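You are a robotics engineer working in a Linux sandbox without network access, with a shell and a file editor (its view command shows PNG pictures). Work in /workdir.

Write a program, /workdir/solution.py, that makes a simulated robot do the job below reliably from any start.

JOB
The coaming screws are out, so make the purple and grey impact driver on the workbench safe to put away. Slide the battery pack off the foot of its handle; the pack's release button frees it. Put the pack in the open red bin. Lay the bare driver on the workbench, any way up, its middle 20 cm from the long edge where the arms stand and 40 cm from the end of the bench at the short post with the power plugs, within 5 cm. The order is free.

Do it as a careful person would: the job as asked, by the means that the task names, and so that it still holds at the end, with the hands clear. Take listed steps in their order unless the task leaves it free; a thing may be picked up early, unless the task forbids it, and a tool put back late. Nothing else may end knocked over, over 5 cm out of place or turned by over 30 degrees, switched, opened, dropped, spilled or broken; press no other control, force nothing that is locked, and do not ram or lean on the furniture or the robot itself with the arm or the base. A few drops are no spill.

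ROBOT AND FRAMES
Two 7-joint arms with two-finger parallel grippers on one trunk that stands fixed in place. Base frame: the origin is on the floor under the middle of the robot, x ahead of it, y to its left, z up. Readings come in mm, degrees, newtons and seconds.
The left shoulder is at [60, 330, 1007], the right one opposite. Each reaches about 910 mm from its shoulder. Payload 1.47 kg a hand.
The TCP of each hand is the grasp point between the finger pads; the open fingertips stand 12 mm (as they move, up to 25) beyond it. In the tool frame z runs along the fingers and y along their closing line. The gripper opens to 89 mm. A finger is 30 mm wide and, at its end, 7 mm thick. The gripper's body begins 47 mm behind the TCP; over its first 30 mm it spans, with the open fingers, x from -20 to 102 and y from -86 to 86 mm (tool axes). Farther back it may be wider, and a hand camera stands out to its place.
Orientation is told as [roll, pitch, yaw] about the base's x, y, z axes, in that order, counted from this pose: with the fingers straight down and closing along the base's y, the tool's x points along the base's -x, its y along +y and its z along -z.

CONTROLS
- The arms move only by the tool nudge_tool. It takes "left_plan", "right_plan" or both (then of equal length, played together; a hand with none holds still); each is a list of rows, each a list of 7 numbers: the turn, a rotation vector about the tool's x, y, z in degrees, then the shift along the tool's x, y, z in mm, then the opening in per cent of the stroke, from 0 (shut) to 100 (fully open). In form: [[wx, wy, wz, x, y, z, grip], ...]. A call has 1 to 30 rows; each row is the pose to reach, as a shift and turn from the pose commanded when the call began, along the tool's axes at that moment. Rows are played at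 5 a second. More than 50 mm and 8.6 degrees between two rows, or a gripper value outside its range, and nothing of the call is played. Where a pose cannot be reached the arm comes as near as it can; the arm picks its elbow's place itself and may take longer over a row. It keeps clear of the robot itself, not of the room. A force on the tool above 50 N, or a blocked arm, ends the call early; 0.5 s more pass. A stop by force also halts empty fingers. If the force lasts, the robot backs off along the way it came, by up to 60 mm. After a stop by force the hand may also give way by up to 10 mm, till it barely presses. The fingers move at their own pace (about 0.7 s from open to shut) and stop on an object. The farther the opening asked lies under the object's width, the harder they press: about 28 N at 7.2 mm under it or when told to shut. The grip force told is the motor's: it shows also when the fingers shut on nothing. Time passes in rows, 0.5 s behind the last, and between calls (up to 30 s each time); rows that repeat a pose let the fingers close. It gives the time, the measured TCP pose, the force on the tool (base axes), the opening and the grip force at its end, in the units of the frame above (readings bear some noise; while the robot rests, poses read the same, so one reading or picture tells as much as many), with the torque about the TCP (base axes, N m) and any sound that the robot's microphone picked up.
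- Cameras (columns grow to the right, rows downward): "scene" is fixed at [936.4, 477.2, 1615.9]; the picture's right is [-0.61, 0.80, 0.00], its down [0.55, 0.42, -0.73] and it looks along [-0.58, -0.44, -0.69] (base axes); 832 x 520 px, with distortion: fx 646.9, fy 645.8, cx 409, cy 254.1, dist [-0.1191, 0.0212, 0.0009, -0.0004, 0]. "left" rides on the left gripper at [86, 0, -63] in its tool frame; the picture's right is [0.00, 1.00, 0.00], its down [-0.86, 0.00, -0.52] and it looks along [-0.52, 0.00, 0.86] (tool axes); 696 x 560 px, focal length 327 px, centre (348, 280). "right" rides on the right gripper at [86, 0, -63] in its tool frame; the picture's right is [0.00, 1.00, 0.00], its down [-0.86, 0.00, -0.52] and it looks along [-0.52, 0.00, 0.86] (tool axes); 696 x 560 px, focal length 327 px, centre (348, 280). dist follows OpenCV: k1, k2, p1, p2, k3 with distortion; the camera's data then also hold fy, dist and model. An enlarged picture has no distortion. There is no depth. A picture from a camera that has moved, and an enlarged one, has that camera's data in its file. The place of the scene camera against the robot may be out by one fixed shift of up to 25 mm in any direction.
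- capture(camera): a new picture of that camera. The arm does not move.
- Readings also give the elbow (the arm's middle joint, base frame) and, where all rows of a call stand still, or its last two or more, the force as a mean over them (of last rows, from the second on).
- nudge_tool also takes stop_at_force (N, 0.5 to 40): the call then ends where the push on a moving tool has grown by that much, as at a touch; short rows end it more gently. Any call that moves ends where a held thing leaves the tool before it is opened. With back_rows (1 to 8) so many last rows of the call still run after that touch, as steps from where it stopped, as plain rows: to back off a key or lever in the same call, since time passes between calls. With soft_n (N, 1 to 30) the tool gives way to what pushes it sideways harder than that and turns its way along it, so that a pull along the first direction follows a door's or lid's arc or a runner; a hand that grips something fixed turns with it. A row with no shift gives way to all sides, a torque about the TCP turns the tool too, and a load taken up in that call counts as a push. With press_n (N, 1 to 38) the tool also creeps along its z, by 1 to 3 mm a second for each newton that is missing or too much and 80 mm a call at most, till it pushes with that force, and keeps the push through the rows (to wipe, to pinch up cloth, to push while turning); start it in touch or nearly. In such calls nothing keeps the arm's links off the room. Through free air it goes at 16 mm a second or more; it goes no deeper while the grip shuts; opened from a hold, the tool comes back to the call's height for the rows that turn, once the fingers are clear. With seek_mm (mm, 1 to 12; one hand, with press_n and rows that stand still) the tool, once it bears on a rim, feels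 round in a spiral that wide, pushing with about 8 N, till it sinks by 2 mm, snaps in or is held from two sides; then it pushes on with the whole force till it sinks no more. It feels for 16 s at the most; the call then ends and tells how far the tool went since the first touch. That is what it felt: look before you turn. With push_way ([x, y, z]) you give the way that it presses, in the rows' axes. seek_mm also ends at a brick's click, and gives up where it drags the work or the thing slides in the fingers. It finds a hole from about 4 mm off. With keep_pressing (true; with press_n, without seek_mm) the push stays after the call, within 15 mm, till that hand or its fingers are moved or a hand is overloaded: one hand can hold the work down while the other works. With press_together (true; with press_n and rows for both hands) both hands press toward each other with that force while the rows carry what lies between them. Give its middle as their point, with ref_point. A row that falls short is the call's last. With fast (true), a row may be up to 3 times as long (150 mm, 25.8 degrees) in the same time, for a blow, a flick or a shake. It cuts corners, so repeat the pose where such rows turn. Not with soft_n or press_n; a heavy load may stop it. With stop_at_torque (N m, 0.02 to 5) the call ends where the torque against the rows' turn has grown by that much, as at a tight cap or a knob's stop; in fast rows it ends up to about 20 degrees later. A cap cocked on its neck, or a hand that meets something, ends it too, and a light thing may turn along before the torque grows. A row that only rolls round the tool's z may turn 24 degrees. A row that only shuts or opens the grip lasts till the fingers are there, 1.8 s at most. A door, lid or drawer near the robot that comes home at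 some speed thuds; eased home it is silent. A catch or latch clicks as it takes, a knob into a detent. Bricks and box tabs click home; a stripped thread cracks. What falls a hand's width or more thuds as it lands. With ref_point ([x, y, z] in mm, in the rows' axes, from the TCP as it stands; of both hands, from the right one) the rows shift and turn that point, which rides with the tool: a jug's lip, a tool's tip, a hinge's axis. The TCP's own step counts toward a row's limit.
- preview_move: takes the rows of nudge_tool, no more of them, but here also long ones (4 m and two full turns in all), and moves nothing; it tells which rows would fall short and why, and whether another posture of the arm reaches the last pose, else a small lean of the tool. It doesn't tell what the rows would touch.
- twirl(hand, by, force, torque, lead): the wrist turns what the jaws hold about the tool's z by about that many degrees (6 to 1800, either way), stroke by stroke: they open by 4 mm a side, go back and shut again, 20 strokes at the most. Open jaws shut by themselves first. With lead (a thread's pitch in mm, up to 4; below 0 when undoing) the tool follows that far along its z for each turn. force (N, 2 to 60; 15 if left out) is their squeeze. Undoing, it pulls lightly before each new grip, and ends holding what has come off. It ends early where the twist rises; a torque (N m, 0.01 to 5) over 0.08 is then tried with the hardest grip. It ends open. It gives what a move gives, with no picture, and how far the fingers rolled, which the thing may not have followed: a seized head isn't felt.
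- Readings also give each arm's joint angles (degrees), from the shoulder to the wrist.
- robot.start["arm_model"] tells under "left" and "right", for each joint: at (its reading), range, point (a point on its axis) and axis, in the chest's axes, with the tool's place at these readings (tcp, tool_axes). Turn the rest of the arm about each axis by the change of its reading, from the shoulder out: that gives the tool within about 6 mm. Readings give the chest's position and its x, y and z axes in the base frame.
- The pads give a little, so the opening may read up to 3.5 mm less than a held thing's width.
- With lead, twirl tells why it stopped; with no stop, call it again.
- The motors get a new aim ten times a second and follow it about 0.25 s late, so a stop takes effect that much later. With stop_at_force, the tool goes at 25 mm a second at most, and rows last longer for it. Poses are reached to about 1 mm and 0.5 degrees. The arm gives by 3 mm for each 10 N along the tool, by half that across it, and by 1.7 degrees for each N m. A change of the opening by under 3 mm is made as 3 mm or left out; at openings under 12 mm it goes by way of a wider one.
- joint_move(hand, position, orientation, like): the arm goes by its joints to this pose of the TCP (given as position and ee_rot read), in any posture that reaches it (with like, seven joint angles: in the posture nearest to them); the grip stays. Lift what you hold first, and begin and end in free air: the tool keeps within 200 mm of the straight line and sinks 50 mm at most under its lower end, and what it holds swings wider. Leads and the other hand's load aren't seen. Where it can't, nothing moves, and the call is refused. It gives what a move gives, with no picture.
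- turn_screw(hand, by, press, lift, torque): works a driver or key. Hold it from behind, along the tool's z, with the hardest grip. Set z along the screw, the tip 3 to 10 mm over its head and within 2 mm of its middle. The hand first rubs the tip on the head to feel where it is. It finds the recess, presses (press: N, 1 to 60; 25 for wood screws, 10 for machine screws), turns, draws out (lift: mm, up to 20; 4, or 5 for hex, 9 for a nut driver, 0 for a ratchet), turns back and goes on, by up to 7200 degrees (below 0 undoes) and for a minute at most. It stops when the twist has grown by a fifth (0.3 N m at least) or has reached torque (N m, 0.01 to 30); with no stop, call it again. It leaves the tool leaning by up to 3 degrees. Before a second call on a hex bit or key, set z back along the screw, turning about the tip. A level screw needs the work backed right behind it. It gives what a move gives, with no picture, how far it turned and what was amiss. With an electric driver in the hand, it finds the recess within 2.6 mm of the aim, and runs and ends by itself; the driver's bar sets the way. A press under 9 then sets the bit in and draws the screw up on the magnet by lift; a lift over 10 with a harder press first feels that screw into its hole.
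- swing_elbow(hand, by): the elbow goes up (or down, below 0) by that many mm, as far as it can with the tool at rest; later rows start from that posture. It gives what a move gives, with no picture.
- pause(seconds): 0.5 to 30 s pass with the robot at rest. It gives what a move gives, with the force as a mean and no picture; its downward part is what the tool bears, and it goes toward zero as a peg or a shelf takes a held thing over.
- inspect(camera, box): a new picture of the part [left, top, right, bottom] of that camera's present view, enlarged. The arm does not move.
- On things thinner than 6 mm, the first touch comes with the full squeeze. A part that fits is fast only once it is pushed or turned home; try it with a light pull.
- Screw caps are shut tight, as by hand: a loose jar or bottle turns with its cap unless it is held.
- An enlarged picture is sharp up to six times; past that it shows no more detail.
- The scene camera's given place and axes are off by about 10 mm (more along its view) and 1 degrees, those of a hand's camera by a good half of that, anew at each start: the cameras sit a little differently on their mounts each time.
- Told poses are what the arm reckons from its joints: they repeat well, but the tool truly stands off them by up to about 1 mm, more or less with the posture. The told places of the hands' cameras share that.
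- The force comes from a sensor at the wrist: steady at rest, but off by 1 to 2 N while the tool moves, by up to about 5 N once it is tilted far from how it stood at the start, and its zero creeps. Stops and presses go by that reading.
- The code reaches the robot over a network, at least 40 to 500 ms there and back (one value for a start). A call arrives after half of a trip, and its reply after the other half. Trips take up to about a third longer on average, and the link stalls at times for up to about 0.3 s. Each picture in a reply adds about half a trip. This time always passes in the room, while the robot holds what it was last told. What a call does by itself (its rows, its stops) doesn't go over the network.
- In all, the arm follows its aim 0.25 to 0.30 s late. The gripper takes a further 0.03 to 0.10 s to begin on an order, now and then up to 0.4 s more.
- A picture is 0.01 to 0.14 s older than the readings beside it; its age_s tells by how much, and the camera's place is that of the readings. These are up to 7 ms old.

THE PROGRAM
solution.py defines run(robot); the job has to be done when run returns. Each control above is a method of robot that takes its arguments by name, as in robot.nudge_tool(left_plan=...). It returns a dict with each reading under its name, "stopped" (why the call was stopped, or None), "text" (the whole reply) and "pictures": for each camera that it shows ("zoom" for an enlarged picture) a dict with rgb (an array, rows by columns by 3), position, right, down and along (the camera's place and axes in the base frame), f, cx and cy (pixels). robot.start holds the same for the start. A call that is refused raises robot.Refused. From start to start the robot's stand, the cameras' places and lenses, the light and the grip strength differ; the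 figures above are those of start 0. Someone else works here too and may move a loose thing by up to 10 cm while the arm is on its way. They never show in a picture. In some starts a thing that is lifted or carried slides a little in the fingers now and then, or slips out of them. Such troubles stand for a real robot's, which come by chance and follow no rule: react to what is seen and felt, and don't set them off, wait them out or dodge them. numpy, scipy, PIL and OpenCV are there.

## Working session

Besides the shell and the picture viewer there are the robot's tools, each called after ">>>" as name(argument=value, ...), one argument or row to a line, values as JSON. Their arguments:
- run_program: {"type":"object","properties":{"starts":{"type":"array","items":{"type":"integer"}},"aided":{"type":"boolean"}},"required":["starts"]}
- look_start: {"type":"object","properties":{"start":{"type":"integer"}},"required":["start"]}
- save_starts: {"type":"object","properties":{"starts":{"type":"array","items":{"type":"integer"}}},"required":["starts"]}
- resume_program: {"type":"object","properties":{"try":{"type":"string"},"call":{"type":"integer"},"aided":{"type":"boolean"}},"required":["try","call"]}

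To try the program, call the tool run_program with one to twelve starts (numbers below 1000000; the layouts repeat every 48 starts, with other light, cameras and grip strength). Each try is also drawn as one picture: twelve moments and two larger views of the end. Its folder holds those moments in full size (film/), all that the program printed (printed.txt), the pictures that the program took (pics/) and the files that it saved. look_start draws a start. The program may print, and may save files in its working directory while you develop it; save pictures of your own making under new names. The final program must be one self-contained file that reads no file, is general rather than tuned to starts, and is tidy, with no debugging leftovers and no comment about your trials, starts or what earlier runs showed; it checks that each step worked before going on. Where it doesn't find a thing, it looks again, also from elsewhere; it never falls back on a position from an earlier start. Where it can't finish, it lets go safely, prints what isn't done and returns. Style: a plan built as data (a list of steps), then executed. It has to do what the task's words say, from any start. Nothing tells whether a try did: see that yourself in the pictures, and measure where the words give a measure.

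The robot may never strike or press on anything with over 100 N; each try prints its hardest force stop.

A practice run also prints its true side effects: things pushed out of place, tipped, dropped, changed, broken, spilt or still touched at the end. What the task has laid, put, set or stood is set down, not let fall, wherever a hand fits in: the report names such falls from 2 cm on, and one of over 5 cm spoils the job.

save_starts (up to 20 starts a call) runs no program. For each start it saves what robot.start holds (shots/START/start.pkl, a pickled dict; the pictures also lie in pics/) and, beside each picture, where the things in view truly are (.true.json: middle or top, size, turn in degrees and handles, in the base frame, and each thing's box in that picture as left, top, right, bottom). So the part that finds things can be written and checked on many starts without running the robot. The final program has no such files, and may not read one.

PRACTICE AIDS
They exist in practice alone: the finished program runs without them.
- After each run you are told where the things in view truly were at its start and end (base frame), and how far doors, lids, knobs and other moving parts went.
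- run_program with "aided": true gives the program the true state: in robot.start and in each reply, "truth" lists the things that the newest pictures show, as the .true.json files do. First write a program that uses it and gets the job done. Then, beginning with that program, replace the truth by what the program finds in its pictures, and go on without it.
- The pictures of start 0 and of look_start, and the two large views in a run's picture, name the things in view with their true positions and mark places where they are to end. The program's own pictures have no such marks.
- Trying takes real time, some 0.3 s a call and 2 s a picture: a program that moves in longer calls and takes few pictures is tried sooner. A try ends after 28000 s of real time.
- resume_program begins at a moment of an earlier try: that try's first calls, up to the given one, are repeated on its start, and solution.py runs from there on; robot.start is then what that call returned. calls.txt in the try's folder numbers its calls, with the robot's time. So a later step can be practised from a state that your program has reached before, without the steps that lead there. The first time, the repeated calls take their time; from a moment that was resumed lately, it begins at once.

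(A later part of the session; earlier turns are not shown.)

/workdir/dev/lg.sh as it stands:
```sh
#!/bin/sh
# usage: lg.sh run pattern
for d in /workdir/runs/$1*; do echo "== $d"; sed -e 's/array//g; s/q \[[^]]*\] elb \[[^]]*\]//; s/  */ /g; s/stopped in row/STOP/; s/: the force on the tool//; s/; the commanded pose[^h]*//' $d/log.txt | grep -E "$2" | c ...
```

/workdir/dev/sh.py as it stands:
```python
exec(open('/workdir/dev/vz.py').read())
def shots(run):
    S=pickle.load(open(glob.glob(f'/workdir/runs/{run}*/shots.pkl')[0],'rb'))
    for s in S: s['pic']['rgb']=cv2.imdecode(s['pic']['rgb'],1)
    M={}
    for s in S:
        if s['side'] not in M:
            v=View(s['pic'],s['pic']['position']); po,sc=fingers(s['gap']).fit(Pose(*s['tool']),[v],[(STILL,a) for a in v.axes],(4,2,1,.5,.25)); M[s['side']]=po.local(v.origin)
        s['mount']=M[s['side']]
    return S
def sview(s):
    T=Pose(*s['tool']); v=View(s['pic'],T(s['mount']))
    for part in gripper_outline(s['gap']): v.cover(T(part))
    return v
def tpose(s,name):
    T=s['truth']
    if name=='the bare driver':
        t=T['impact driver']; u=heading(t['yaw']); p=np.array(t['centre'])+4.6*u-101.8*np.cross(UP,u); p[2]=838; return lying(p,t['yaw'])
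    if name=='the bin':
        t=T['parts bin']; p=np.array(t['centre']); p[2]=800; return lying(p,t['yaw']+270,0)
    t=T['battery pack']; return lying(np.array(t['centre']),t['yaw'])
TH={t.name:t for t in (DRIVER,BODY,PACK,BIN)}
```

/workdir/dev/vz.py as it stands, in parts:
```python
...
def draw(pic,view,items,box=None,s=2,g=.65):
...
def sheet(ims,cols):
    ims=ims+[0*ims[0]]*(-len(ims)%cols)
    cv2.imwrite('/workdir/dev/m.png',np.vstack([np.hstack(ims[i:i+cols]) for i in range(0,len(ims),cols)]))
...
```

View /workdir/runs/026_start10/film.png

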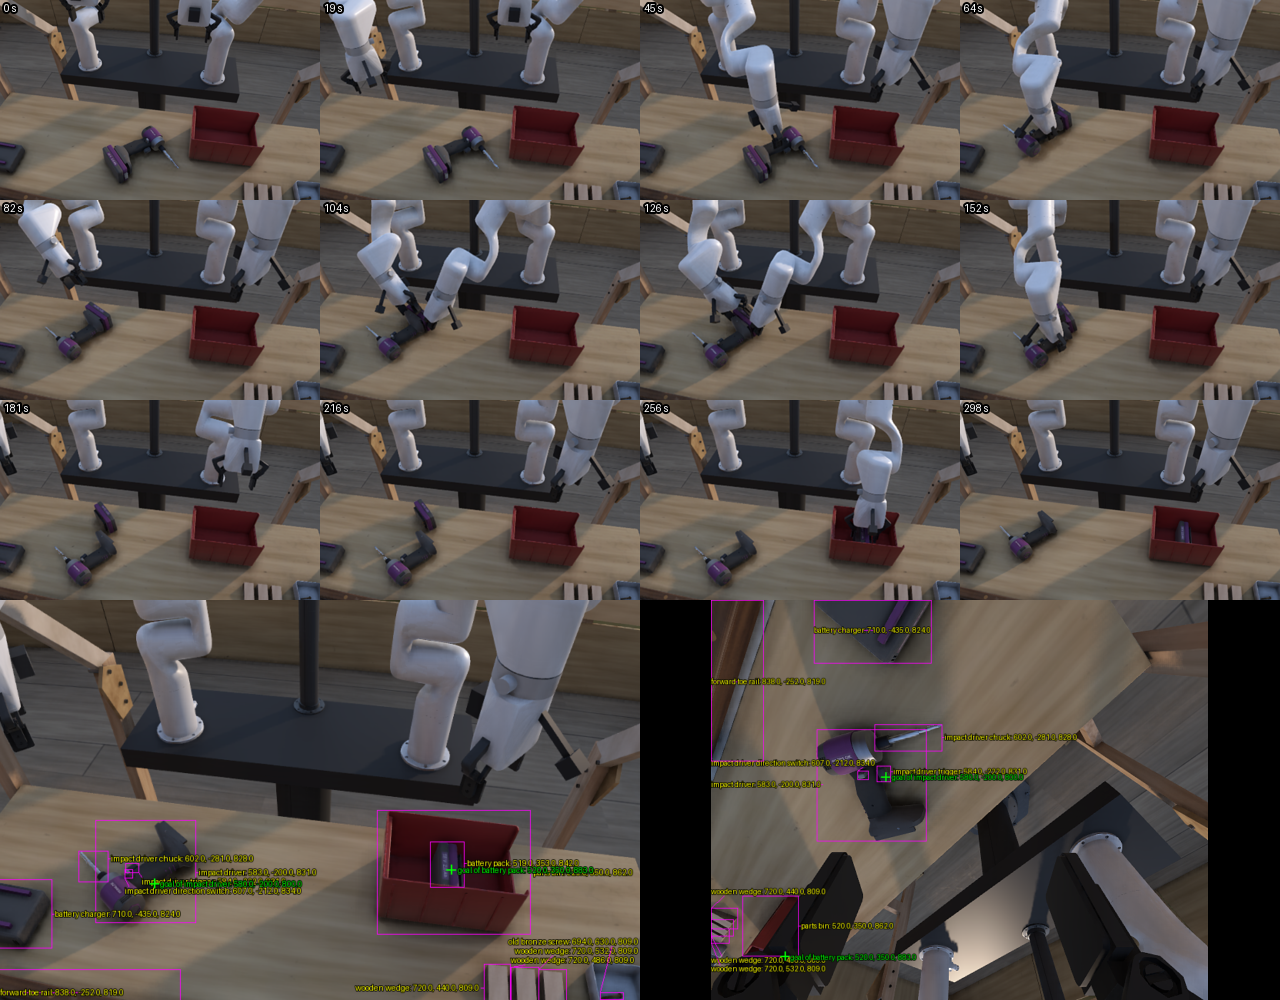

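```bash
cd /workdir && for d in runs/026_*; do echo == $d; sed -e 's/array//g; s/q \[[^]]*\] elb \[[^]]*\]//; s/  */ /g' $d/log.txt | grep -B3 -A5 "heard: pop" | cut -c1-130; done; grep -n "" runs/026_start12/calls.txt | sed -n 52,70p | cut -c1-200
```

```text
== runs/026_start10
 * rock 15 [-13.9 -38.3 -4.7] [ 3. -1.7 0.7] -8.153544268486147
124 nudge r [ 504. -118. 873.] yaw -187 F [-13.1 -40.3 -3.9] g 89.2 
 * rock 18 [-13.1 -40.8 -4.1] [ 4.3 -2.5 1.5] -8.177885195594687
126 nudge r [ 495. -111. 870.] yaw -183 F [-18.3 -35.6 -4.7] g 89.2 heard: pop
 * rock 21 [-18.3 -36.1 -4.9] [ 3.9 -2.2 1.3] -8.471613326690939
129 nudge l [550. -15. 858.] yaw 238 F [-0.2 0.1 -0.1] g 0.0 
129 nudge r [ 473. -141. 878.] yaw -180 F [0.1 0.1 0.2] g 88.8 
130 nudge r [ 473. -140. 996.] yaw -180 F [-0.1 0.2 0.1] g 88.8 
132 nudge l [550. -14. 995.] yaw 238 F [-0.4 0.7 -0.6] g 0.0 
== runs/026_start12
 * rock 15 [-13.9 -39.6 -4.9] [ 2.4 -1.4 -1.1] -9.073802922829753
135 nudge r [ 501. -128. 872.] yaw -186 F [-11.4 -40.2 -4.6] g 89.2 
 * rock 18 [-11.3 -39.8 -4.9] [ 4.2 -2.3 -0.8] -9.119928290951366
138 nudge r [ 492. -122. 871.] yaw -182 F [-18.6 -37.1 -3.1] g 89.2 heard: pop
 * rock 21 [-18.5 -36.7 -3.4] [ 3.8 -2.1 -0.1] -9.139613624150844
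139 nudge l [533. -46. 861.] yaw 240 F [ 0.8 -1. 0.4] g 0.0 stopped in row 4 (right hand): the force on the tool passed its limit 
139 nudge r [ 490. -120. 876.] yaw -181 F [-0.1 -1.5 0.7] g 88.8 stopped in row 4 (right hand): the force on the tool passed its l
141 nudge r [ 490. -120. 996.] yaw -181 F [-0.2 -0.1 0.1] g 88.4 
143 nudge l [533. -46. 996.] yaw 240 F [ 0.6 -1.2 0.2] g 0.0 
== runs/026_start13
 * rock 15 [-13.4 -38.5 -4.8] [ 2. -1.1 -1.3] -7.735461575160378
119 nudge r [ 537. -113. 872.] yaw -187 F [-12.7 -39.2 -3.8] g 89.1 
 * rock 18 [-12.6 -39.5 -3.8] [ 4.1 -2.3 0.4] -8.0298152363831
121 nudge r [ 529. -107. 870.] yaw -183 F [-18.2 -37.1 -2.9] g 89.1 heard: pop
 * rock 21 [-18.1 -37.4 -2.9] [ 3.6 -2. 1.3] -7.7918584959564585
124 nudge l [582. -12. 858.] yaw 239 F [-0.2 0.1 -0.6] g 0.0 heard: click
124 nudge r [ 504. -134. 876.] yaw -180 F [-0.1 0.1 -0.2] g 88.7 heard: click
126 nudge r [ 504. -133. 995.] yaw -180 F [-0.1 0.4 0.1] g 88.7 
127 nudge l [582. -12. 995.] yaw 239 F [ 0.3 -0.1 -0.9] g 0.0 
== runs/026_start6
 * rock 15 [-16. -37.3 -2.8] [ 1.6 -0.9 -1.1] -9.368198126579703
112 nudge r [ 500. -117. 870.] yaw -187 F [-13.9 -39.4 -3.7] g 89.2 
 * rock 18 [-14.1 -39.5 -3.7] [ 3.2 -1.8 -1. ] -9.207830907250338
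114 nudge r [ 492. -112. 870.] yaw -183 F [-18.8 -35. -3.3] g 89.2 heard: pop
 * rock 21 [-19. -35.1 -3.3] [ 3. -1.7 -0.7] -9.329582744108183
117 nudge l [547. -15. 857.] yaw 238 F [ 0. -0.3 0.1] g 0.0 
117 nudge r [ 470. -141. 877.] yaw -181 F [0.3 0.2 0.3] g 88.8 
118 nudge r [ 470. -141. 995.] yaw -181 F [0.5 0.2 0. ] g 88.8 
120 nudge l [547. -15. 995.] yaw 238 F [0.1 0.1 0. ] g 0.0 
== runs/026_start8
 * rock 15 [-15.2 -38.4 -4. ] [ 2.4 -1.4 -0.9] -7.930647452773831
121 nudge r [ 541. -114. 872.] yaw -188 F [-14.4 -39.1 -3. ] g 89.2 
 * rock 18 [-14.2 -39.3 -3.1] [ 3.9 -2.3 1.5] -8.206325417920896
123 nudge r [ 531. -107. 870.] yaw -184 F [-19.9 -35. -2.9] g 89.2 heard: pop
 * rock 21 [-19.7 -35.2 -3. ] [ 3.6 -2.1 0.6] -8.49969281926868
126 nudge l [588. -16. 858.] yaw 237 F [-0.1 -0.3 -0.1] g 0.0 
126 nudge r [ 509. -135. 877.] yaw -181 F [-0.2 0.6 0.3] g 88.7 
128 nudge r [ 509. -134. 995.] yaw -181 F [0. 0.4 0.2] g 88.7 
129 nudge l [587. -15. 995.] yaw 237 F [-0.3 -0.1 -0.1] g 0.0 
== runs/026_start9
 * rock 15 [-15.4 -38.6 -4.1] [ 2.2 -1.3 0.3] -7.459306669281416
118 nudge r [ 503. -119. 872.] yaw -187 F [-12.5 -39.6 -4.5] g 89.1 
 * rock 18 [-12. -39. -4.9] [ 4.7 -2.7 1.4] -7.661446393645182
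120 nudge r [ 494. -112. 870.] yaw -183 F [-20.1 -37. -3.8] g 89.1 heard: pop
 * rock 21 [-19.6 -36.4 -4.2] [ 4.5 -2.6 1.2] -7.520782704940307
123 nudge l [550. -15. 858.] yaw 238 F [-0.4 0.1 0.2] g 0.0 
123 nudge r [ 472. -141. 877.] yaw -181 F [-0.6 0. 0.4] g 88.3 
124 nudge r [ 472. -141. 996.] yaw -180 F [-0.3 -0.5 0.3] g 88.3 
126 nudge l [550. -14. 996.] yaw 238 F [-0.1 0.8 0. ] g 0.0 
52:52 122.2 s nudge_tool
53:53 124.4 s nudge_tool
54:54 126.6 s nudge_tool
55:55 128.9 s nudge_tool
56:56 131.1 s nudge_tool
57:57 133.2 s nudge_tool
58:58 135.4 s nudge_tool
59:59 137.6 s nudge_tool
60:60 139.2 s nudge_tool
61:61 141.0 s nudge_tool
62:62 142.9 s nudge_tool
63:63 146.7 s nudge_tool
64:64 149.0 s nudge_tool
65:65 149.5 s capture
66:66 152.5 s nudge_tool
67:67 152.9 s capture
68:68 154.9 s capture
69:69 155.9 s capture
70:70 159.3 s nudge_tool
```

>>> run_program(
  starts=[14,15,16,17,18,19,20,21],
  aided=true,
)

```text
start 14: the program ran to its end; ended at 267 s after 144 calls; force stops 0; side effects: none; picture: runs/027_start14/film.png
truly, at the start (base frame, mm): impact driver middle [596.0, 17.0, 832.0], turned 44.0 degrees; battery pack middle [670.0, -53.0, 838.0], turned 44.0 degrees; parts bin middle [520.0, 300.0, 862.0], turned 180.0 degrees; staging bench top top [596.0, 30.0, 800.0], turned 90.0 degrees
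truly, at the end (base frame, mm): impact driver middle [587.0, -245.0, 831.0], turned -119.0 degrees; battery pack middle [555.0, 369.0, 842.0], turned 0.0 degrees; parts bin middle [557.0, 366.0, 862.0], turned -179.0 degrees; staging bench top top [596.0, 30.0, 800.0], turned 90.0 degrees; impact driver chuck middle [611.0, -325.0, 828.0], turned to -0.0 degrees (shut 0.0, open 360.0); impact driver trigger middle [590.0, -267.0, 831.0], slid to -0.0 (shut 0.0, open 8.0); impact driver direction switch middle [612.0, -256.0, 834.0], slid to -3.9 (shut -4.0, open 4.0); wooden wedge middle [720.0, 390.0, 809.0], turned -180.0 degrees; wooden wedge middle [720.0, 436.0, 809.0], turned -180.0 degrees; battery charger middle [710.0, -485.0, 824.0], turned 90.0 degrees; wooden wedge middle [720.0, 482.0, 809.0], turned -180.0 degrees; old bronze screw middle [694.0, 580.0, 809.0], turned 102.0 degrees; old bronze screw middle [714.0, 580.0, 809.0], turned 92.0 degrees; screw tray middle [710.0, 590.0, 816.0], turned -180.0 degrees; aft toe rail middle [838.0, 343.0, 819.0], turned 90.0 degrees; forward toe rail middle [838.0, -302.0, 819.0], turned 90.0 degrees
truly, parts that move: impact driver direction switch slides from -4 (shut) to 4 (open) mm: -4 at the start, -4 to -3.9 on the way, -3.9 at the end; impact driver trigger slides from 0 (shut) to 8 (open) mm: -0 at the start, -0 to -0 on the way, -0 at the end; impact driver pack release button slides from 0 (shut) to 4 (open) mm: -0 at the start, -0 to 4 on the way, -0 at the end; impact driver chuck turns from 0 (shut) to 360 (open) degrees: -0 at the start, -0 to -0 on the way, -0 at the end
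Setback in the step 'put the pack in the red bin': the left hand was stopped: stopped in row 10 (left hand): the held thing left the tool; the commanded pose is now the measured one.
Done: the pack is in the bin and the bare driver lies at its place.
top 800.3 cams [-4.4  0.9  4.7] [-3.   1.4  1.2] presses 1

start 15: the program ran to its end; ended at 280 s after 120 calls; force stops 0; side effects: none; picture: runs/027_start15/film.png
truly, at the start (base frame, mm): impact driver middle [596.0, 67.0, 832.0], turned 44.0 degrees; battery pack middle [670.0, -3.0, 838.0], turned 44.0 degrees; parts bin middle [520.0, 350.0, 862.0], turned -180.0 degrees
truly, at the end (base frame, mm): impact driver middle [576.0, -195.0, 831.0], turned -122.0 degrees; battery pack middle [521.0, 354.0, 842.0], turned 0.0 degrees; parts bin middle [520.0, 350.0, 862.0], turned -180.0 degrees; staging bench top top [596.0, 80.0, 800.0], turned 90.0 degrees; impact driver chuck middle [596.0, -276.0, 828.0], turned to -0.0 degrees (shut 0.0, open 360.0); impact driver trigger middle [577.0, -217.0, 831.0], slid to -0.0 (shut 0.0, open 8.0); impact driver direction switch middle [600.0, -207.0, 834.0], slid to -3.9 (shut -4.0, open 4.0); battery charger middle [710.0, -435.0, 824.0], turned 90.0 degrees; wooden wedge middle [720.0, 440.0, 809.0], turned -180.0 degrees; wooden wedge middle [720.0, 486.0, 809.0], turned -180.0 degrees; wooden wedge middle [720.0, 532.0, 809.0], turned -180.0 degrees; aft toe rail middle [838.0, 393.0, 819.0], turned 90.0 degrees; forward toe rail middle [838.0, -252.0, 819.0], turned 90.0 degrees; old bronze screw middle [694.0, 630.0, 809.0], turned 102.0 degrees
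truly, parts that move: impact driver direction switch slides from -4 (shut) to 4 (open) mm: -4 at the start, -4 to -3.9 on the way, -3.9 at the end; impact driver trigger slides from 0 (shut) to 8 (open) mm: -0 at the start, -0 to -0 on the way, -0 at the end; impact driver chuck turns from 0 (shut) to 360 (open) degrees: -0 at the start, -0 to -0 on the way, -0 at the end; impact driver pack release button slides from 0 (shut) to 4 (open) mm: -0 at the start, -0 to 4 on the way, -0 at the end
Done: the pack is in the bin and the bare driver lies at its place.
top 800.5 cams [  4.8   3.6 -11.3] [ 7.6  0.5 -5.9] presses 1

start 16: the program ran to its end; ended at 242 s after 122 calls; force stops 0; side effects: none; picture: runs/027_start16/film.png
truly, at the start (base frame, mm): impact driver middle [546.0, 17.0, 832.0], turned 44.0 degrees; battery pack middle [620.0, -53.0, 838.0], turned 44.0 degrees; parts bin middle [470.0, 300.0, 862.0], turned 180.0 degrees; staging bench top top [546.0, 30.0, 800.0], turned 90.0 degrees; impact driver direction switch middle [525.0, 34.0, 835.0], slid to -4.0 (shut -4.0, open 4.0); impact driver trigger middle [550.0, 39.0, 832.0], slid to -0.0 (shut 0.0, open 8.0)
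truly, at the end (base frame, mm): impact driver middle [536.0, -256.0, 831.0], turned -119.0 degrees; battery pack middle [469.0, 305.0, 842.0], turned 0.0 degrees; parts bin middle [470.0, 300.0, 862.0], turned -180.0 degrees; staging bench top top [546.0, 30.0, 800.0], turned 90.0 degrees; impact driver chuck middle [561.0, -335.0, 828.0], turned to -0.0 degrees (shut 0.0, open 360.0); impact driver trigger middle [539.0, -278.0, 831.0], slid to -0.0 (shut 0.0, open 8.0); impact driver direction switch middle [561.0, -266.0, 834.0], slid to -3.9 (shut -4.0, open 4.0); wooden wedge middle [670.0, 390.0, 809.0], turned -180.0 degrees; wooden wedge middle [670.0, 436.0, 809.0], turned -180.0 degrees; battery charger middle [660.0, -485.0, 824.0], turned 90.0 degrees; wooden wedge middle [670.0, 482.0, 809.0], turned -180.0 degrees; battery charger plug middle [645.0, -648.0, 875.0], turned -180.0 degrees; aft toe rail middle [788.0, 343.0, 819.0], turned 90.0 degrees; forward toe rail middle [788.0, -302.0, 819.0], turned 90.0 degrees; old bronze screw middle [644.0, 580.0, 809.0], turned 102.0 degrees; screw tray middle [660.0, 590.0, 816.0], turned -180.0 degrees
truly, parts that move: impact driver direction switch slides from -4 (shut) to 4 (open) mm: -4 at the start, -4 to -3.9 on the way, -3.9 at the end; impact driver trigger slides from 0 (shut) to 8 (open) mm: -0 at the start, -0 to -0 on the way, -0 at the end; impact driver pack release button slides from 0 (shut) to 4 (open) mm: -0 at the start, -0 to 4 on the way, -0 at the end; impact driver chuck turns from 0 (shut) to 360 (open) degrees: -0 at the start, -0 to -0 on the way, -0 at the end
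Done: the pack is in the bin and the bare driver lies at its place.
top 800.7 cams [-1.7  1.1 -5.6] [-2.5 -1.1  7.1] presses 1

start 17: the program ran to its end; ended at 232 s after 124 calls; force stops 0; side effects: none; picture: runs/027_start17/film.png
truly, at the start (base frame, mm): impact driver middle [596.0, -33.0, 832.0], turned 44.0 degrees; battery pack middle [670.0, -103.0, 838.0], turned 44.0 degrees; parts bin middle [520.0, 250.0, 862.0], turned -180.0 degrees; impact driver chuck middle [596.0, 50.0, 829.0], turned to -0.0 degrees (shut 0.0, open 360.0); impact driver direction switch middle [575.0, -15.0, 835.0], slid to -4.0 (shut -4.0, open 4.0); impact driver trigger middle [600.0, -11.0, 832.0], slid to -0.0 (shut 0.0, open 8.0)
truly, at the end (base frame, mm): impact driver middle [580.0, -301.0, 831.0], turned -117.0 degrees; battery pack middle [520.0, 251.0, 842.0], turned 0.0 degrees; parts bin middle [520.0, 250.0, 862.0], turned -180.0 degrees; staging bench top top [596.0, -20.0, 800.0], turned 90.0 degrees; impact driver trigger middle [583.0, -323.0, 831.0], slid to -0.0 (shut 0.0, open 8.0); impact driver direction switch middle [606.0, -311.0, 834.0], slid to -3.9 (shut -4.0, open 4.0); impact driver chuck middle [607.0, -380.0, 828.0], turned to -0.0 degrees (shut 0.0, open 360.0); wooden wedge middle [720.0, 340.0, 809.0], turned -180.0 degrees; wooden wedge middle [720.0, 386.0, 809.0], turned -180.0 degrees; wooden wedge middle [720.0, 432.0, 809.0], turned -180.0 degrees; old bronze screw middle [694.0, 530.0, 809.0], turned 102.0 degrees; old bronze screw middle [713.0, 530.0, 809.0], turned 92.0 degrees; screw tray middle [710.0, 540.0, 816.0], turned -180.0 degrees; old bronze screw middle [733.0, 530.0, 809.0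], turned 82.0 degrees; forward toe rail middle [838.0, -352.0, 819.0], turned 90.0 degrees; aft toe rail middle [838.0, 293.0, 819.0], turned 90.0 degrees
truly, parts that move: impact driver chuck turns from 0 (shut) to 360 (open) degrees: -0 at the start, -0 to -0 on the way, -0 at the end; impact driver direction switch slides from -4 (shut) to 4 (open) mm: -4 at the start, -4 to -3.9 on the way, -3.9 at the end; impact driver trigger slides from 0 (shut) to 8 (open) mm: -0 at the start, -0 to -0 on the way, -0 at the end; impact driver pack release button slides from 0 (shut) to 4 (open) mm: -0 at the start, -0 to 4 on the way, -0 at the end
Done: the pack is in the bin and the bare driver lies at its place.
top 800.0 cams [ 2.7  1.  -3.4] [ 4.5  0.1 -6.9] presses 1

start 18: the program ran to its end; ended at 255 s after 124 calls; force stops 0; side effects: none; picture: runs/027_start18/film.png
truly, at the start (base frame, mm): impact driver middle [646.0, 17.0, 832.0], turned 44.0 degrees; battery pack middle [720.0, -53.0, 838.0], turned 44.0 degrees; parts bin middle [570.0, 300.0, 862.0], turned 180.0 degrees; staging bench top top [646.0, 30.0, 800.0], turned 90.0 degrees
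truly, at the end (base frame, mm): impact driver middle [632.0, -243.0, 831.0], turned -121.0 degrees; battery pack middle [570.0, 298.0, 842.0], turned 180.0 degrees; parts bin middle [570.0, 300.0, 862.0], turned -180.0 degrees; staging bench top top [646.0, 30.0, 800.0], turned 90.0 degrees; impact driver chuck middle [653.0, -323.0, 828.0], turned to -0.0 degrees (shut 0.0, open 360.0); impact driver trigger middle [634.0, -265.0, 831.0], slid to -0.0 (shut 0.0, open 8.0); impact driver direction switch middle [657.0, -254.0, 834.0], slid to -3.9 (shut -4.0, open 4.0); wooden wedge middle [770.0, 390.0, 809.0], turned -180.0 degrees; wooden wedge middle [770.0, 436.0, 809.0], turned -180.0 degrees; battery charger middle [760.0, -485.0, 824.0], turned 90.0 degrees; wooden wedge middle [770.0, 482.0, 809.0], turned -180.0 degrees; battery charger plug middle [745.0, -648.0, 875.0], turned -180.0 degrees; old bronze screw middle [744.0, 580.0, 809.0], turned 102.0 degrees; screw tray middle [760.0, 590.0, 816.0], turned -180.0 degrees
truly, parts that move: impact driver direction switch slides from -4 (shut) to 4 (open) mm: -4 at the start, -4 to -3.9 on the way, -3.9 at the end; impact driver trigger slides from 0 (shut) to 8 (open) mm: -0 at the start, -0 to -0 on the way, -0 at the end; impact driver pack release button slides from 0 (shut) to 4 (open) mm: -0 at the start, -0 to 4 on the way, -0 at the end; impact driver chuck turns from 0 (shut) to 360 (open) degrees: -0 at the start, -0 to -0 on the way, -0 at the end
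Done: the pack is in the bin and the bare driver lies at its place.
top 800.0 cams [-7.5 -2.7  6.3] [ 0.4 -1.1 -0.7] presses 1

start 19: the program ran to its end; ended at 291 s after 136 calls; force stops 0; side effects: none; picture: runs/027_start19/film.png
truly, at the start (base frame, mm): impact driver middle [596.0, 17.0, 832.0], turned 44.0 degrees; battery pack middle [670.0, -53.0, 838.0], turned 44.0 degrees; parts bin middle [520.0, 300.0, 862.0], turned -180.0 degrees; staging bench top top [596.0, 30.0, 800.0], turned 90.0 degrees; impact driver direction switch middle [575.0, 35.0, 835.0], slid to -4.0 (shut -4.0, open 4.0); impact driver trigger middle [600.0, 39.0, 832.0], slid to -0.0 (shut 0.0, open 8.0); impact driver chuck middle [596.0, 100.0, 829.0], turned to -0.0 degrees (shut 0.0, open 360.0)
truly, at the end (base frame, mm): impact driver middle [583.0, -251.0, 831.0], turned -121.0 degrees; battery pack middle [519.0, 298.0, 826.0], turned 2.0 degrees; parts bin middle [520.0, 300.0, 862.0], turned -180.0 degrees; staging bench top top [596.0, 30.0, 800.0], turned 90.0 degrees; impact driver chuck middle [605.0, -331.0, 828.0], turned to -0.0 degrees (shut 0.0, open 360.0); impact driver trigger middle [585.0, -273.0, 831.0], slid to -0.0 (shut 0.0, open 8.0); impact driver pack release button middle [576.0, 300.0, 822.0], slid to -0.0 (shut 0.0, open 4.0); impact driver direction switch middle [608.0, -262.0, 834.0], slid to -3.9 (shut -4.0, open 4.0); wooden wedge middle [720.0, 390.0, 809.0], turned -180.0 degrees; wooden wedge middle [720.0, 436.0, 809.0], turned -180.0 degrees; battery charger middle [710.0, -485.0, 824.0], turned 90.0 degrees; wooden wedge middle [720.0, 482.0, 809.0], turned -180.0 degrees; old bronze screw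 middle [694.0, 580.0, 809.0], turned 102.0 degrees; old bronze screw middle [713.0, 580.0, 809.0], turned 92.0 degrees; screw tray middle [710.0, 590.0, 816.0], turned -180.0 degrees; aft toe rail middle [838.0, 343.0, 819.0], turned 90.0 degrees
truly, parts that move: impact driver direction switch slides from -4 (shut) to 4 (open) mm: -4 at the start, -4 to -3.9 on the way, -3.9 at the end; impact driver trigger slides from 0 (shut) to 8 (open) mm: -0 at the start, -0 to -0 on the way, -0 at the end; impact driver chuck turns from 0 (shut) to 360 (open) degrees: -0 at the start, -0 to -0 on the way, -0 at the end; impact driver pack release button slides from 0 (shut) to 4 (open) mm: -0 at the start, -0 to 4 on the way, -0 at the end
Setback in the step 'put the pack in the red bin': the left hand was stopped: stopped in row 6 (left hand): the held thing left the tool; the commanded pose is now the measured one.
Done: the pack is in the bin and the bare driver lies at its place.
top 800.9 cams [1.6 8.8 3.9] [-4.2  2.6 13.4] presses 1

start 20: the program ran to its end; ended at 276 s after 142 calls; force stops 0; side effects: none; picture: runs/027_start20/film.png
truly, at the start (base frame, mm): impact driver middle [596.0, 67.0, 832.0], turned 44.0 degrees; battery pack middle [670.0, -3.0, 838.0], turned 44.0 degrees; parts bin middle [520.0, 350.0, 862.0], turned -180.0 degrees; impact driver direction switch middle [575.0, 85.0, 835.0], slid to -4.0 (shut -4.0, open 4.0); impact driver chuck middle [596.0, 150.0, 829.0], turned to -0.0 degrees (shut 0.0, open 360.0); impact driver trigger middle [600.0, 89.0, 832.0], slid to -0.0 (shut 0.0, open 8.0)
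truly, at the end (base frame, mm): impact driver middle [579.0, -194.0, 831.0], turned -118.0 degrees; battery pack middle [518.0, 350.0, 842.0], turned 0.0 degrees; parts bin middle [520.0, 350.0, 862.0], turned -180.0 degrees; staging bench top top [596.0, 80.0, 800.0], turned 90.0 degrees; impact driver pack release button middle [575.0, 354.0, 841.0], slid to -0.0 (shut 0.0, open 4.0); impact driver chuck middle [604.0, -273.0, 828.0], turned to -0.0 degrees (shut 0.0, open 360.0); impact driver trigger middle [582.0, -216.0, 831.0], slid to -0.0 (shut 0.0, open 8.0); impact driver direction switch middle [604.0, -204.0, 834.0], slid to -3.9 (shut -4.0, open 4.0); battery charger middle [710.0, -435.0, 824.0], turned 90.0 degrees; wooden wedge middle [720.0, 440.0, 809.0], turned -180.0 degrees; wooden wedge middle [720.0, 486.0, 809.0], turned -180.0 degrees; wooden wedge middle [720.0, 532.0, 809.0], turned -180.0 degrees; aft toe rail middle [838.0, 393.0, 819.0], turned 90.0 degrees; forward toe rail middle [838.0, -252.0, 819.0], turned 90.0 degrees; old bronze screw middle [694.0, 630.0, 809.0], turned 102.0 degrees
truly, parts that move: impact driver direction switch slides from -4 (shut) to 4 (open) mm: -4 at the start, -4 to -3.9 on the way, -3.9 at the end; impact driver chuck turns from 0 (shut) to 360 (open) degrees: -0 at the start, -0 to -0 on the way, -0 at the end; impact driver trigger slides from 0 (shut) to 8 (open) mm: -0 at the start, -0 to -0 on the way, -0 at the end; impact driver pack release button slides from 0 (shut) to 4 (open) mm: -0 at the start, -0 to 4 on the way, -0 at the end
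Setback in the step 'put the pack in the red bin': the left hand was stopped: stopped in row 8 (left hand): the held thing left the tool; the commanded pose is now the measured one.
Done: the pack is in the bin and the bare driver lies at its place.
top 800.2 cams [-2.3 -1.4  1.5] [ 0.5 -1.4 -0.3] presses 1

start 21: the program ran to its end; ended at 241 s after 121 calls; force stops 0; side effects: none; picture: runs/027_start21/film.png
truly, at the start (base frame, mm): impact driver middle [546.0, 17.0, 832.0], turned 44.0 degrees; battery pack middle [620.0, -53.0, 838.0], turned 44.0 degrees; parts bin middle [470.0, 300.0, 862.0], turned -180.0 degrees; staging bench top top [546.0, 30.0, 800.0], turned 90.0 degrees; impact driver chuck middle [546.0, 100.0, 829.0], turned to -0.0 degrees (shut 0.0, open 360.0); impact driver direction switch middle [525.0, 35.0, 835.0], slid to -4.0 (shut -4.0, open 4.0); impact driver trigger middle [550.0, 39.0, 832.0], slid to -0.0 (shut 0.0, open 8.0)
truly, at the end (base frame, mm): impact driver middle [532.0, -249.0, 831.0], turned -119.0 degrees; battery pack middle [471.0, 301.0, 842.0], turned 0.0 degrees; parts bin middle [470.0, 300.0, 862.0], turned -180.0 degrees; staging bench top top [546.0, 30.0, 800.0], turned 90.0 degrees; impact driver chuck middle [557.0, -329.0, 828.0], turned to -0.0 degrees (shut 0.0, open 360.0); impact driver trigger middle [535.0, -271.0, 831.0], slid to -0.0 (shut 0.0, open 8.0); impact driver direction switch middle [557.0, -260.0, 834.0], slid to -3.9 (shut -4.0, open 4.0); wooden wedge middle [670.0, 390.0, 809.0], turned -180.0 degrees; wooden wedge middle [670.0, 436.0, 809.0], turned -180.0 degrees; battery charger middle [660.0, -485.0, 824.0], turned 90.0 degrees;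 wooden wedge middle [670.0, 482.0, 809.0], turned -180.0 degrees; battery charger plug middle [645.0, -648.0, 875.0], turned -180.0 degrees; aft toe rail middle [788.0, 343.0, 819.0], turned 90.0 degrees; forward toe rail middle [788.0, -302.0, 819.0], turned 90.0 degrees; old bronze screw middle [644.0, 580.0, 809.0], turned 102.0 degrees; screw tray middle [660.0, 590.0, 816.0], turned -180.0 degrees
truly, parts that move: impact driver chuck turns from 0 (shut) to 360 (open) degrees: -0 at the start, -0 to -0 on the way, -0 at the end; impact driver direction switch slides from -4 (shut) to 4 (open) mm: -4 at the start, -4 to -3.9 on the way, -3.9 at the end; impact driver trigger slides from 0 (shut) to 8 (open) mm: -0 at the start, -0 to -0 on the way, -0 at the end; impact driver pack release button slides from 0 (shut) to 4 (open) mm: -0 at the start, -0 to 4 on the way, -0 at the end
Done: the pack is in the bin and the bare driver lies at its place.
top 800.2 cams [  1.4 -11.8   2.4] [ 1.8 -0.2 -4.7] presses 1
```

```bash
cd /workdir && sh dev/lg.sh 027_start14 "bin|pack|nudge l|hidden" 140 | sed -n '1,200p' | grep -v "^1[0-2][0-9] \|^9[0-9] " | cut -c1-125; sh dev/lg.sh 027_start19 "bin|pack|nudge l|hidden|down" 125 | sed -n '/held thing/,$p'
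```

```text
== /workdir/runs/027_start14
31 nudge l [ 540. 360. 1120.] yaw 230 F [ 0. -0.1 0.1] g 88.8 
 search #4 the bin 0.63 (([521., 300., 800.]), 91) err u 0.0 v -1.2 yaw 0.8 tilt 0
 search #9 the bin 0.63 (([521., 300., 800.]), 91) err u -0.1 v -1.2 yaw 0.8 tilt 0
 follow #9 the bin 0.63 (([522., 300., 800.]), 91) err u -0.4 v -1.6 yaw 0.8 tilt 0
80 nudge l [ 528. -43. 1000.] yaw 238 F [-0.3 -0.4 0.1] g 0.0 
82 nudge l [526. -42. 915.] yaw 238 F [-0.3 -0.1 -0.2] g 0.0 
85 nudge l [526. -43. 859.] yaw 238 F [ 0.1 -0.2 0.4] g 0.0 
 follow #14 the pack 0.56 (([ 487., -101., 838.]), -132) err u 1.4 v 3.5 yaw -1.0 tilt 86
 follow #18 the pack 0.28 (([579., -68., 838.]), -120) err u -84.5 v 51.7 yaw 11.0 tilt 86
 search #19 the pack 0.57 (([ 487., -101., 838.]), 49) err u 0.7 v 3.1 yaw 179.8 tilt 86
 follow #19 the pack 0.57 (([ 487., -101., 838.]), -131) err u 1.0 v 3.1 yaw -0.2 tilt 86
 follow #21 the pack 0.28 (([579., -68., 838.]), -121) err u -84.1 v 51.5 yaw 10.0 tilt 86
 search #22 the pack 0.58 (([ 487., -101., 838.]), -131) err u 1.2 v 3.2 yaw -0.1 tilt 86
 follow #22 the pack 0.57 (([ 486., -100., 838.]), -132) err u 0.9 v 2.6 yaw -1.0 tilt 86
158 nudge l [ 460. 298. 1061.] yaw 181 F [ 0.1 -0.1 0. ] g 88.8 
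 search #23 the bin 0.61 (([521., 300., 800.]), 90) err u 0.5 v -0.6 yaw 0.5 tilt 0
 follow #23 the bin 0.61 (([521., 300., 800.]), 90) err u 0.2 v -0.6 yaw 0.5 tilt 0
 * hidden floor 0.0
168 nudge l [ 523. -60. 1026.] yaw 48 F [-0.1 -0.5 -0.1] g 88.8 
 search #25 the pack 0.64 (([486., -98., 838.]), 49) err u -0.1 v 0.8 yaw -179.9 tilt 86
 follow #25 the pack 0.64 (([486., -98., 838.]), -131) err u -0.2 v 0.8 yaw 0.4 tilt 86
171 nudge l [501. -81. 933.] yaw 49 F [-0.1 -0.1 0.2] g 88.8 
 follow #26 the pack 0.62 (([485., -99., 838.]), -131) err u 0.7 v 1.0 yaw 0.1 tilt 86
175 nudge l [485. -98. 865.] yaw 49 F [ 0.2 -0.3 0.1] g 88.8 
177 nudge l [485. -98. 865.] yaw 49 F [-0.2 0. 0.1] g 44.4 
180 nudge l [ 486. -98. 1025.] yaw 49 F [ 0.3 -0.3 -3.4] g 44.0 
183 nudge l [ 505. 126. 1025.] yaw 123 F [ 0.1 0. -0.2] g 0.0 STOP 10 (left hand): the held thing left the toolhe measured on
186 nudge l [ 540. 360. 1120.] yaw 230 F [ 0. -0.1 0.2] g 88.8 
190 nudge l [ 459. 300. 1061.] yaw 181 F [-0.1 -0.2 0. ] g 88.8 
 search #27 the bin 0.60 (([520., 301., 800.]), 90) err u 0.6 v -0.5 yaw 0.5 tilt 0
 follow #27 the bin 0.60 (([521., 300., 800.]), 90) err u 0.2 v -0.6 yaw 0.5 tilt 0
 * hidden floor 0.0
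194 nudge l [ 469. 84. 1026.] yaw 229 F [-0.2 0. 0. ] g 88.8 
 search #29 the pack 0.63 (([494., 124., 838.]), 110) err u 0.2 v 1.9 yaw -179.5 tilt 86
 follow #29 the pack 0.17 (([520., 150., 838.]), -145) err u -14.6 v 35.3 yaw -75.2 tilt 86
200 nudge l [ 474. 176. 1025.] yaw 110 F [-0.1 -0.3 -0.1] g 88.8 
 search #30 the pack 0.64 (([493., 124., 838.]), 110) err u 0.4 v 0.7 yaw -179.8 tilt 86
 follow #30 the pack 0.63 (([492., 124., 838.]), 110) err u -0.1 v 0.6 yaw -179.8 tilt 86
203 nudge l [485. 146. 933.] yaw 110 F [-0.2 -0.3 0. ] g 88.8 
 follow #31 the pack 0.65 (([493., 124., 838.]), 110) err u 0.1 v 1.1 yaw -179.8 tilt 86
207 nudge l [492. 123. 865.] yaw 110 F [-0.1 -0.1 0.2] g 88.8 
208 nudge l [492. 123. 865.] yaw 110 F [ 0. -0.1 0.2] g 44.4 
211 nudge l [ 492. 124. 1025.] yaw 110 F [-0.2 -0.1 -3.6] g 44.0 
214 nudge l [ 522. 301. 1024.] yaw 180 F [ 0. -0.3 -3.5] g 43.5 
 search #32 the bin 0.52 (([557., 366., 800.]), 91) err u 0.3 v 0.2 yaw -0.2 tilt 0
 follow #32 the bin 0.25 (([544., 325., 800.]), 79) err u -40.3 v 14.1 yaw -11.8 tilt 0
217 nudge l [ 557. 367. 1025.] yaw 181 F [-0.2 0. -3.4] g 43.5 
 search #33 the bin 0.58 (([556., 367., 800.]), 90) err u 0.9 v 0.8 yaw -0.8 tilt 0
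 follow #33 the bin 0.58 (([556., 367., 800.]), 90) err u 0.8 v 0.7 yaw -0.8 tilt 0
220 nudge l [ 556. 366. 1010.] yaw 180 F [-0.2 -0.1 -3.4] g 43.5 
226 nudge l [556. 367. 882.] yaw 180 F [-0.1 0. -3.4] g 43.5 
228 nudge l [556. 367. 872.] yaw 180 F [ 0.3 -0.4 -2.7] g 43.5 STOP 9 (left hand) changed by as much as was askedhe row's lin
229 nudge l [556. 367. 872.] yaw 180 F [ 0.1 -0.3 0. ] g 65.2 
232 nudge l [ 555. 367. 1002.] yaw 180 F [ 0. -0.3 0. ] g 65.2 
233 nudge l [ 495. 367. 1060.] yaw 180 F [ 0. -0.3 0. ] g 88.8 
 search #34 the bin 0.58 (([558., 366., 800.]), 91) err u 0.2 v -0.9 yaw 0.2 tilt 0
 follow #34 the bin 0.58 (([558., 366., 800.]), 91) err u 0.1 v -0.8 yaw -0.1 tilt 0
 * hidden floor 0.14466484268125854
267 nudge l [ 540. 359. 1121.] yaw 230 F [-0.1 -0.3 -0.1] g 88.8 
195 nudge l [ 498. 24. 1025.] yaw 89 F [ 0.4 0.1 -0.3] g 0.0 STOP 6 (left hand): the held thing left the toolhe measured one 
199 nudge l [ 540. 361. 1121.] yaw 230 F [ 0.7 0.1 -0.2] g 88.7 
204 nudge l [ 458. 299. 1061.] yaw 181 F [ 0.6 0.4 -0.1] g 88.7 
 search #27 the bin 0.53 (([519., 300., 801.]), 91) err u 0.0 v 1.3 yaw 0.9 tilt 0
 follow #27 the bin 0.53 (([518., 300., 801.]), 91) err u -0.2 v 1.6 yaw 1.1 tilt 0
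 * hidden floor 0.0
209 nudge l [ 462. -17. 1025.] yaw 228 F [ 0.6 -0.1 -0.8] g 88.7 
 search #29 the pack 0.31 (([686., -93., 839.]), 175) err u 40.5 v 152.5 yaw -78.3 tilt 0
 follow #29 the pack 0.12 (([523., 0., 839.]), -140) err u -1.5 v -30.8 yaw -33.3 tilt 0
213 nudge l [ 540. 362. 1121.] yaw 230 F [ 0.1 0. -0.1] g 88.7 
 search #30 the pack 0.49 (([557., -8., 823.]), -105) err u -3.7 v 3.6 yaw 2.1 tilt 0
 follow #30 the pack 0.12 (([513., -2., 839.]), -122) err u 3.5 v -40.1 yaw -14.7 tilt 0
219 nudge l [ 572. 45. 1004.] yaw 75 F [ 0.3 0. -0.7] g 88.7 
 search #31 the pack 0.29 (([ 709., -112., 823.]), -35) err u 51.3 v 179.8 yaw 72.2 tilt 0
 follow #31 the pack 0.59 (([549., -9., 823.]), -106) err u -0.2 v -3.1 yaw 0.7 tilt 0
223 nudge l [556. 13. 910.] yaw 74 F [ 0.2 0.2 -0.5] g 88.7 
 follow #32 the pack 0.62 (([551., -12., 823.]), -106) err u 1.7 v -0.4 yaw 0.7 tilt 0
227 nudge l [549. -8. 843.] yaw 74 F [ 0.5 0. -0.5] g 88.7 
229 nudge l [550. -9. 844.] yaw 74 F [ 1.7 -0.5 2.3] g 76.0 
232 nudge l [ 550. -9. 1002.] yaw 74 F [ 0.1 0. -3.9] g 76.0 
236 nudge l [ 519. 300. 1005.] yaw 181 F [ 0.6 0.1 -3.6] g 76.0 
 search #33 the bin 0.40 (([519., 263., 801.]), -88) err u -37.4 v 1.4 yaw -177.7 tilt 0
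 follow #33 the bin 0.45 (([519., 301., 801.]), 91) err u 0.8 v 0.6 yaw 0.8 tilt 0
239 nudge l [520. 301. 990.] yaw 181 F [ 0.6 -0.1 -3.5] g 76.0 
245 nudge l [521. 300. 863.] yaw 181 F [1.2 0.8 0.9] g 76.0 
247 nudge l [520. 300. 863.] yaw 180 F [-0.7 -0.4 1.6] g 76.0 STOP 4 (left hand) changed by as much as was askedhe row's line
 * down [ 0.6 -1. 15.4] [-0.7 -0.4 1.6]
249 nudge l [519. 300. 863.] yaw 180 F [ 0.8 -0.1 0.6] g 88.7 
252 nudge l [517. 300. 992.] yaw 181 F [ 0.8 0.3 -0.2] g 88.7 
254 nudge l [ 459. 300. 1061.] yaw 181 F [0.6 0. 0. ] g 88.7 
 search #34 the bin 0.55 (([519., 300., 801.]), 91) err u 0.2 v 1.1 yaw 0.9 tilt 0
 follow #34 the bin 0.55 (([519., 300., 801.]), 91) err u 0.2 v 1.0 yaw 1.1 tilt 0
 * hidden floor 0.4045827633378933
291 nudge l [ 540. 360. 1120.] yaw 230 F [ 0.6 -0.1 -0.7] g 88.7 
```

```bash
cd /workdir
cat > dev/t23.py <<'E'
exec(open('/workdir/dev/sh.py').read())
ims=[]
for run,idx in [('027_start19',[29,30,31]),('025_start7',[29,32,34])]:
    S=shots(run)
    for i in idx:
        s=S[i]; v=sview(s)
        im=draw(s['pic'],v,[],s=1)
        m=np.uint8(255*np.stack([v.colours[0],v.colours[3]*.7,v.colours[0]],2)*v.open[...,None])
        ims.append(cv2.resize(np.hstack([im,m]),None,fx=.55,fy=.55,interpolation=cv2.INTER_AREA))
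sheet(ims,2)
E
python3 dev/t23.py; grep -h "down" runs/02[67]*/log.txt | cut -c1-60; grep -h "held thing" runs/02[567]*/log.txt | cut -c1-60
```

```text
  * down [ 0.6 -0.3  1.7] [ 0.1  1.  -2.3]
  * down [0.6 0.1 1.5] [ 0.5 -0.6 -2. ]
  * down [ 0.7 -0.8  1.4] [ 0.2 -0.2 -3.2]
  * down [ 0.3 -0.1  1. ] [ 0.   0.3 -1.9]
  * down [-0.1  0.1  7.3] [ 0.3  0.  -2.2]
  * down [ 0.   0.4 13.7] [-0.1  0.3 -3.7]
  * down [-0.2  0.3  4.1] [ 0.3 -0.4 -2.7]
  * down [ 0.5 -0.5 11.1] [-0.6 -0.1 -1.6]
  * down [0.1 0.8 4.9] [ 0.5 -0.1 -2.5]
  * down [ 0.1 -0.3  1.1] [ 0.1 -1.3 -2.4]
  * down [ 0.6 -0.2  9.1] [-0.6 -0.2 -3.8]
  * down [ 0.6 -1.  15.4] [-0.7 -0.4  1.6]
  * down [ 1.  -0.2  1.2] [ 0.3 -0.2 -2.3]
  * down [ 0.1 -0.3  1.4] [ 0.  -0.4 -2.3]
205 nudge l [ 486. -112.  996.] yaw 48 F [ 0.   0.1 -0.2] g 
207 nudge l [ 486. -103.  965.] yaw 45 F [ 0.   0.5 -0.3] g 
183 nudge l [ 505.  126. 1025.] yaw 123 F [ 0.1  0.  -0.2] g
195 nudge l [ 498.   24. 1025.] yaw 89 F [ 0.4  0.1 -0.3] g 
191 nudge l [ 505.  101. 1025.] yaw 107 F [-0.1 -0.2 -0.1] g
```

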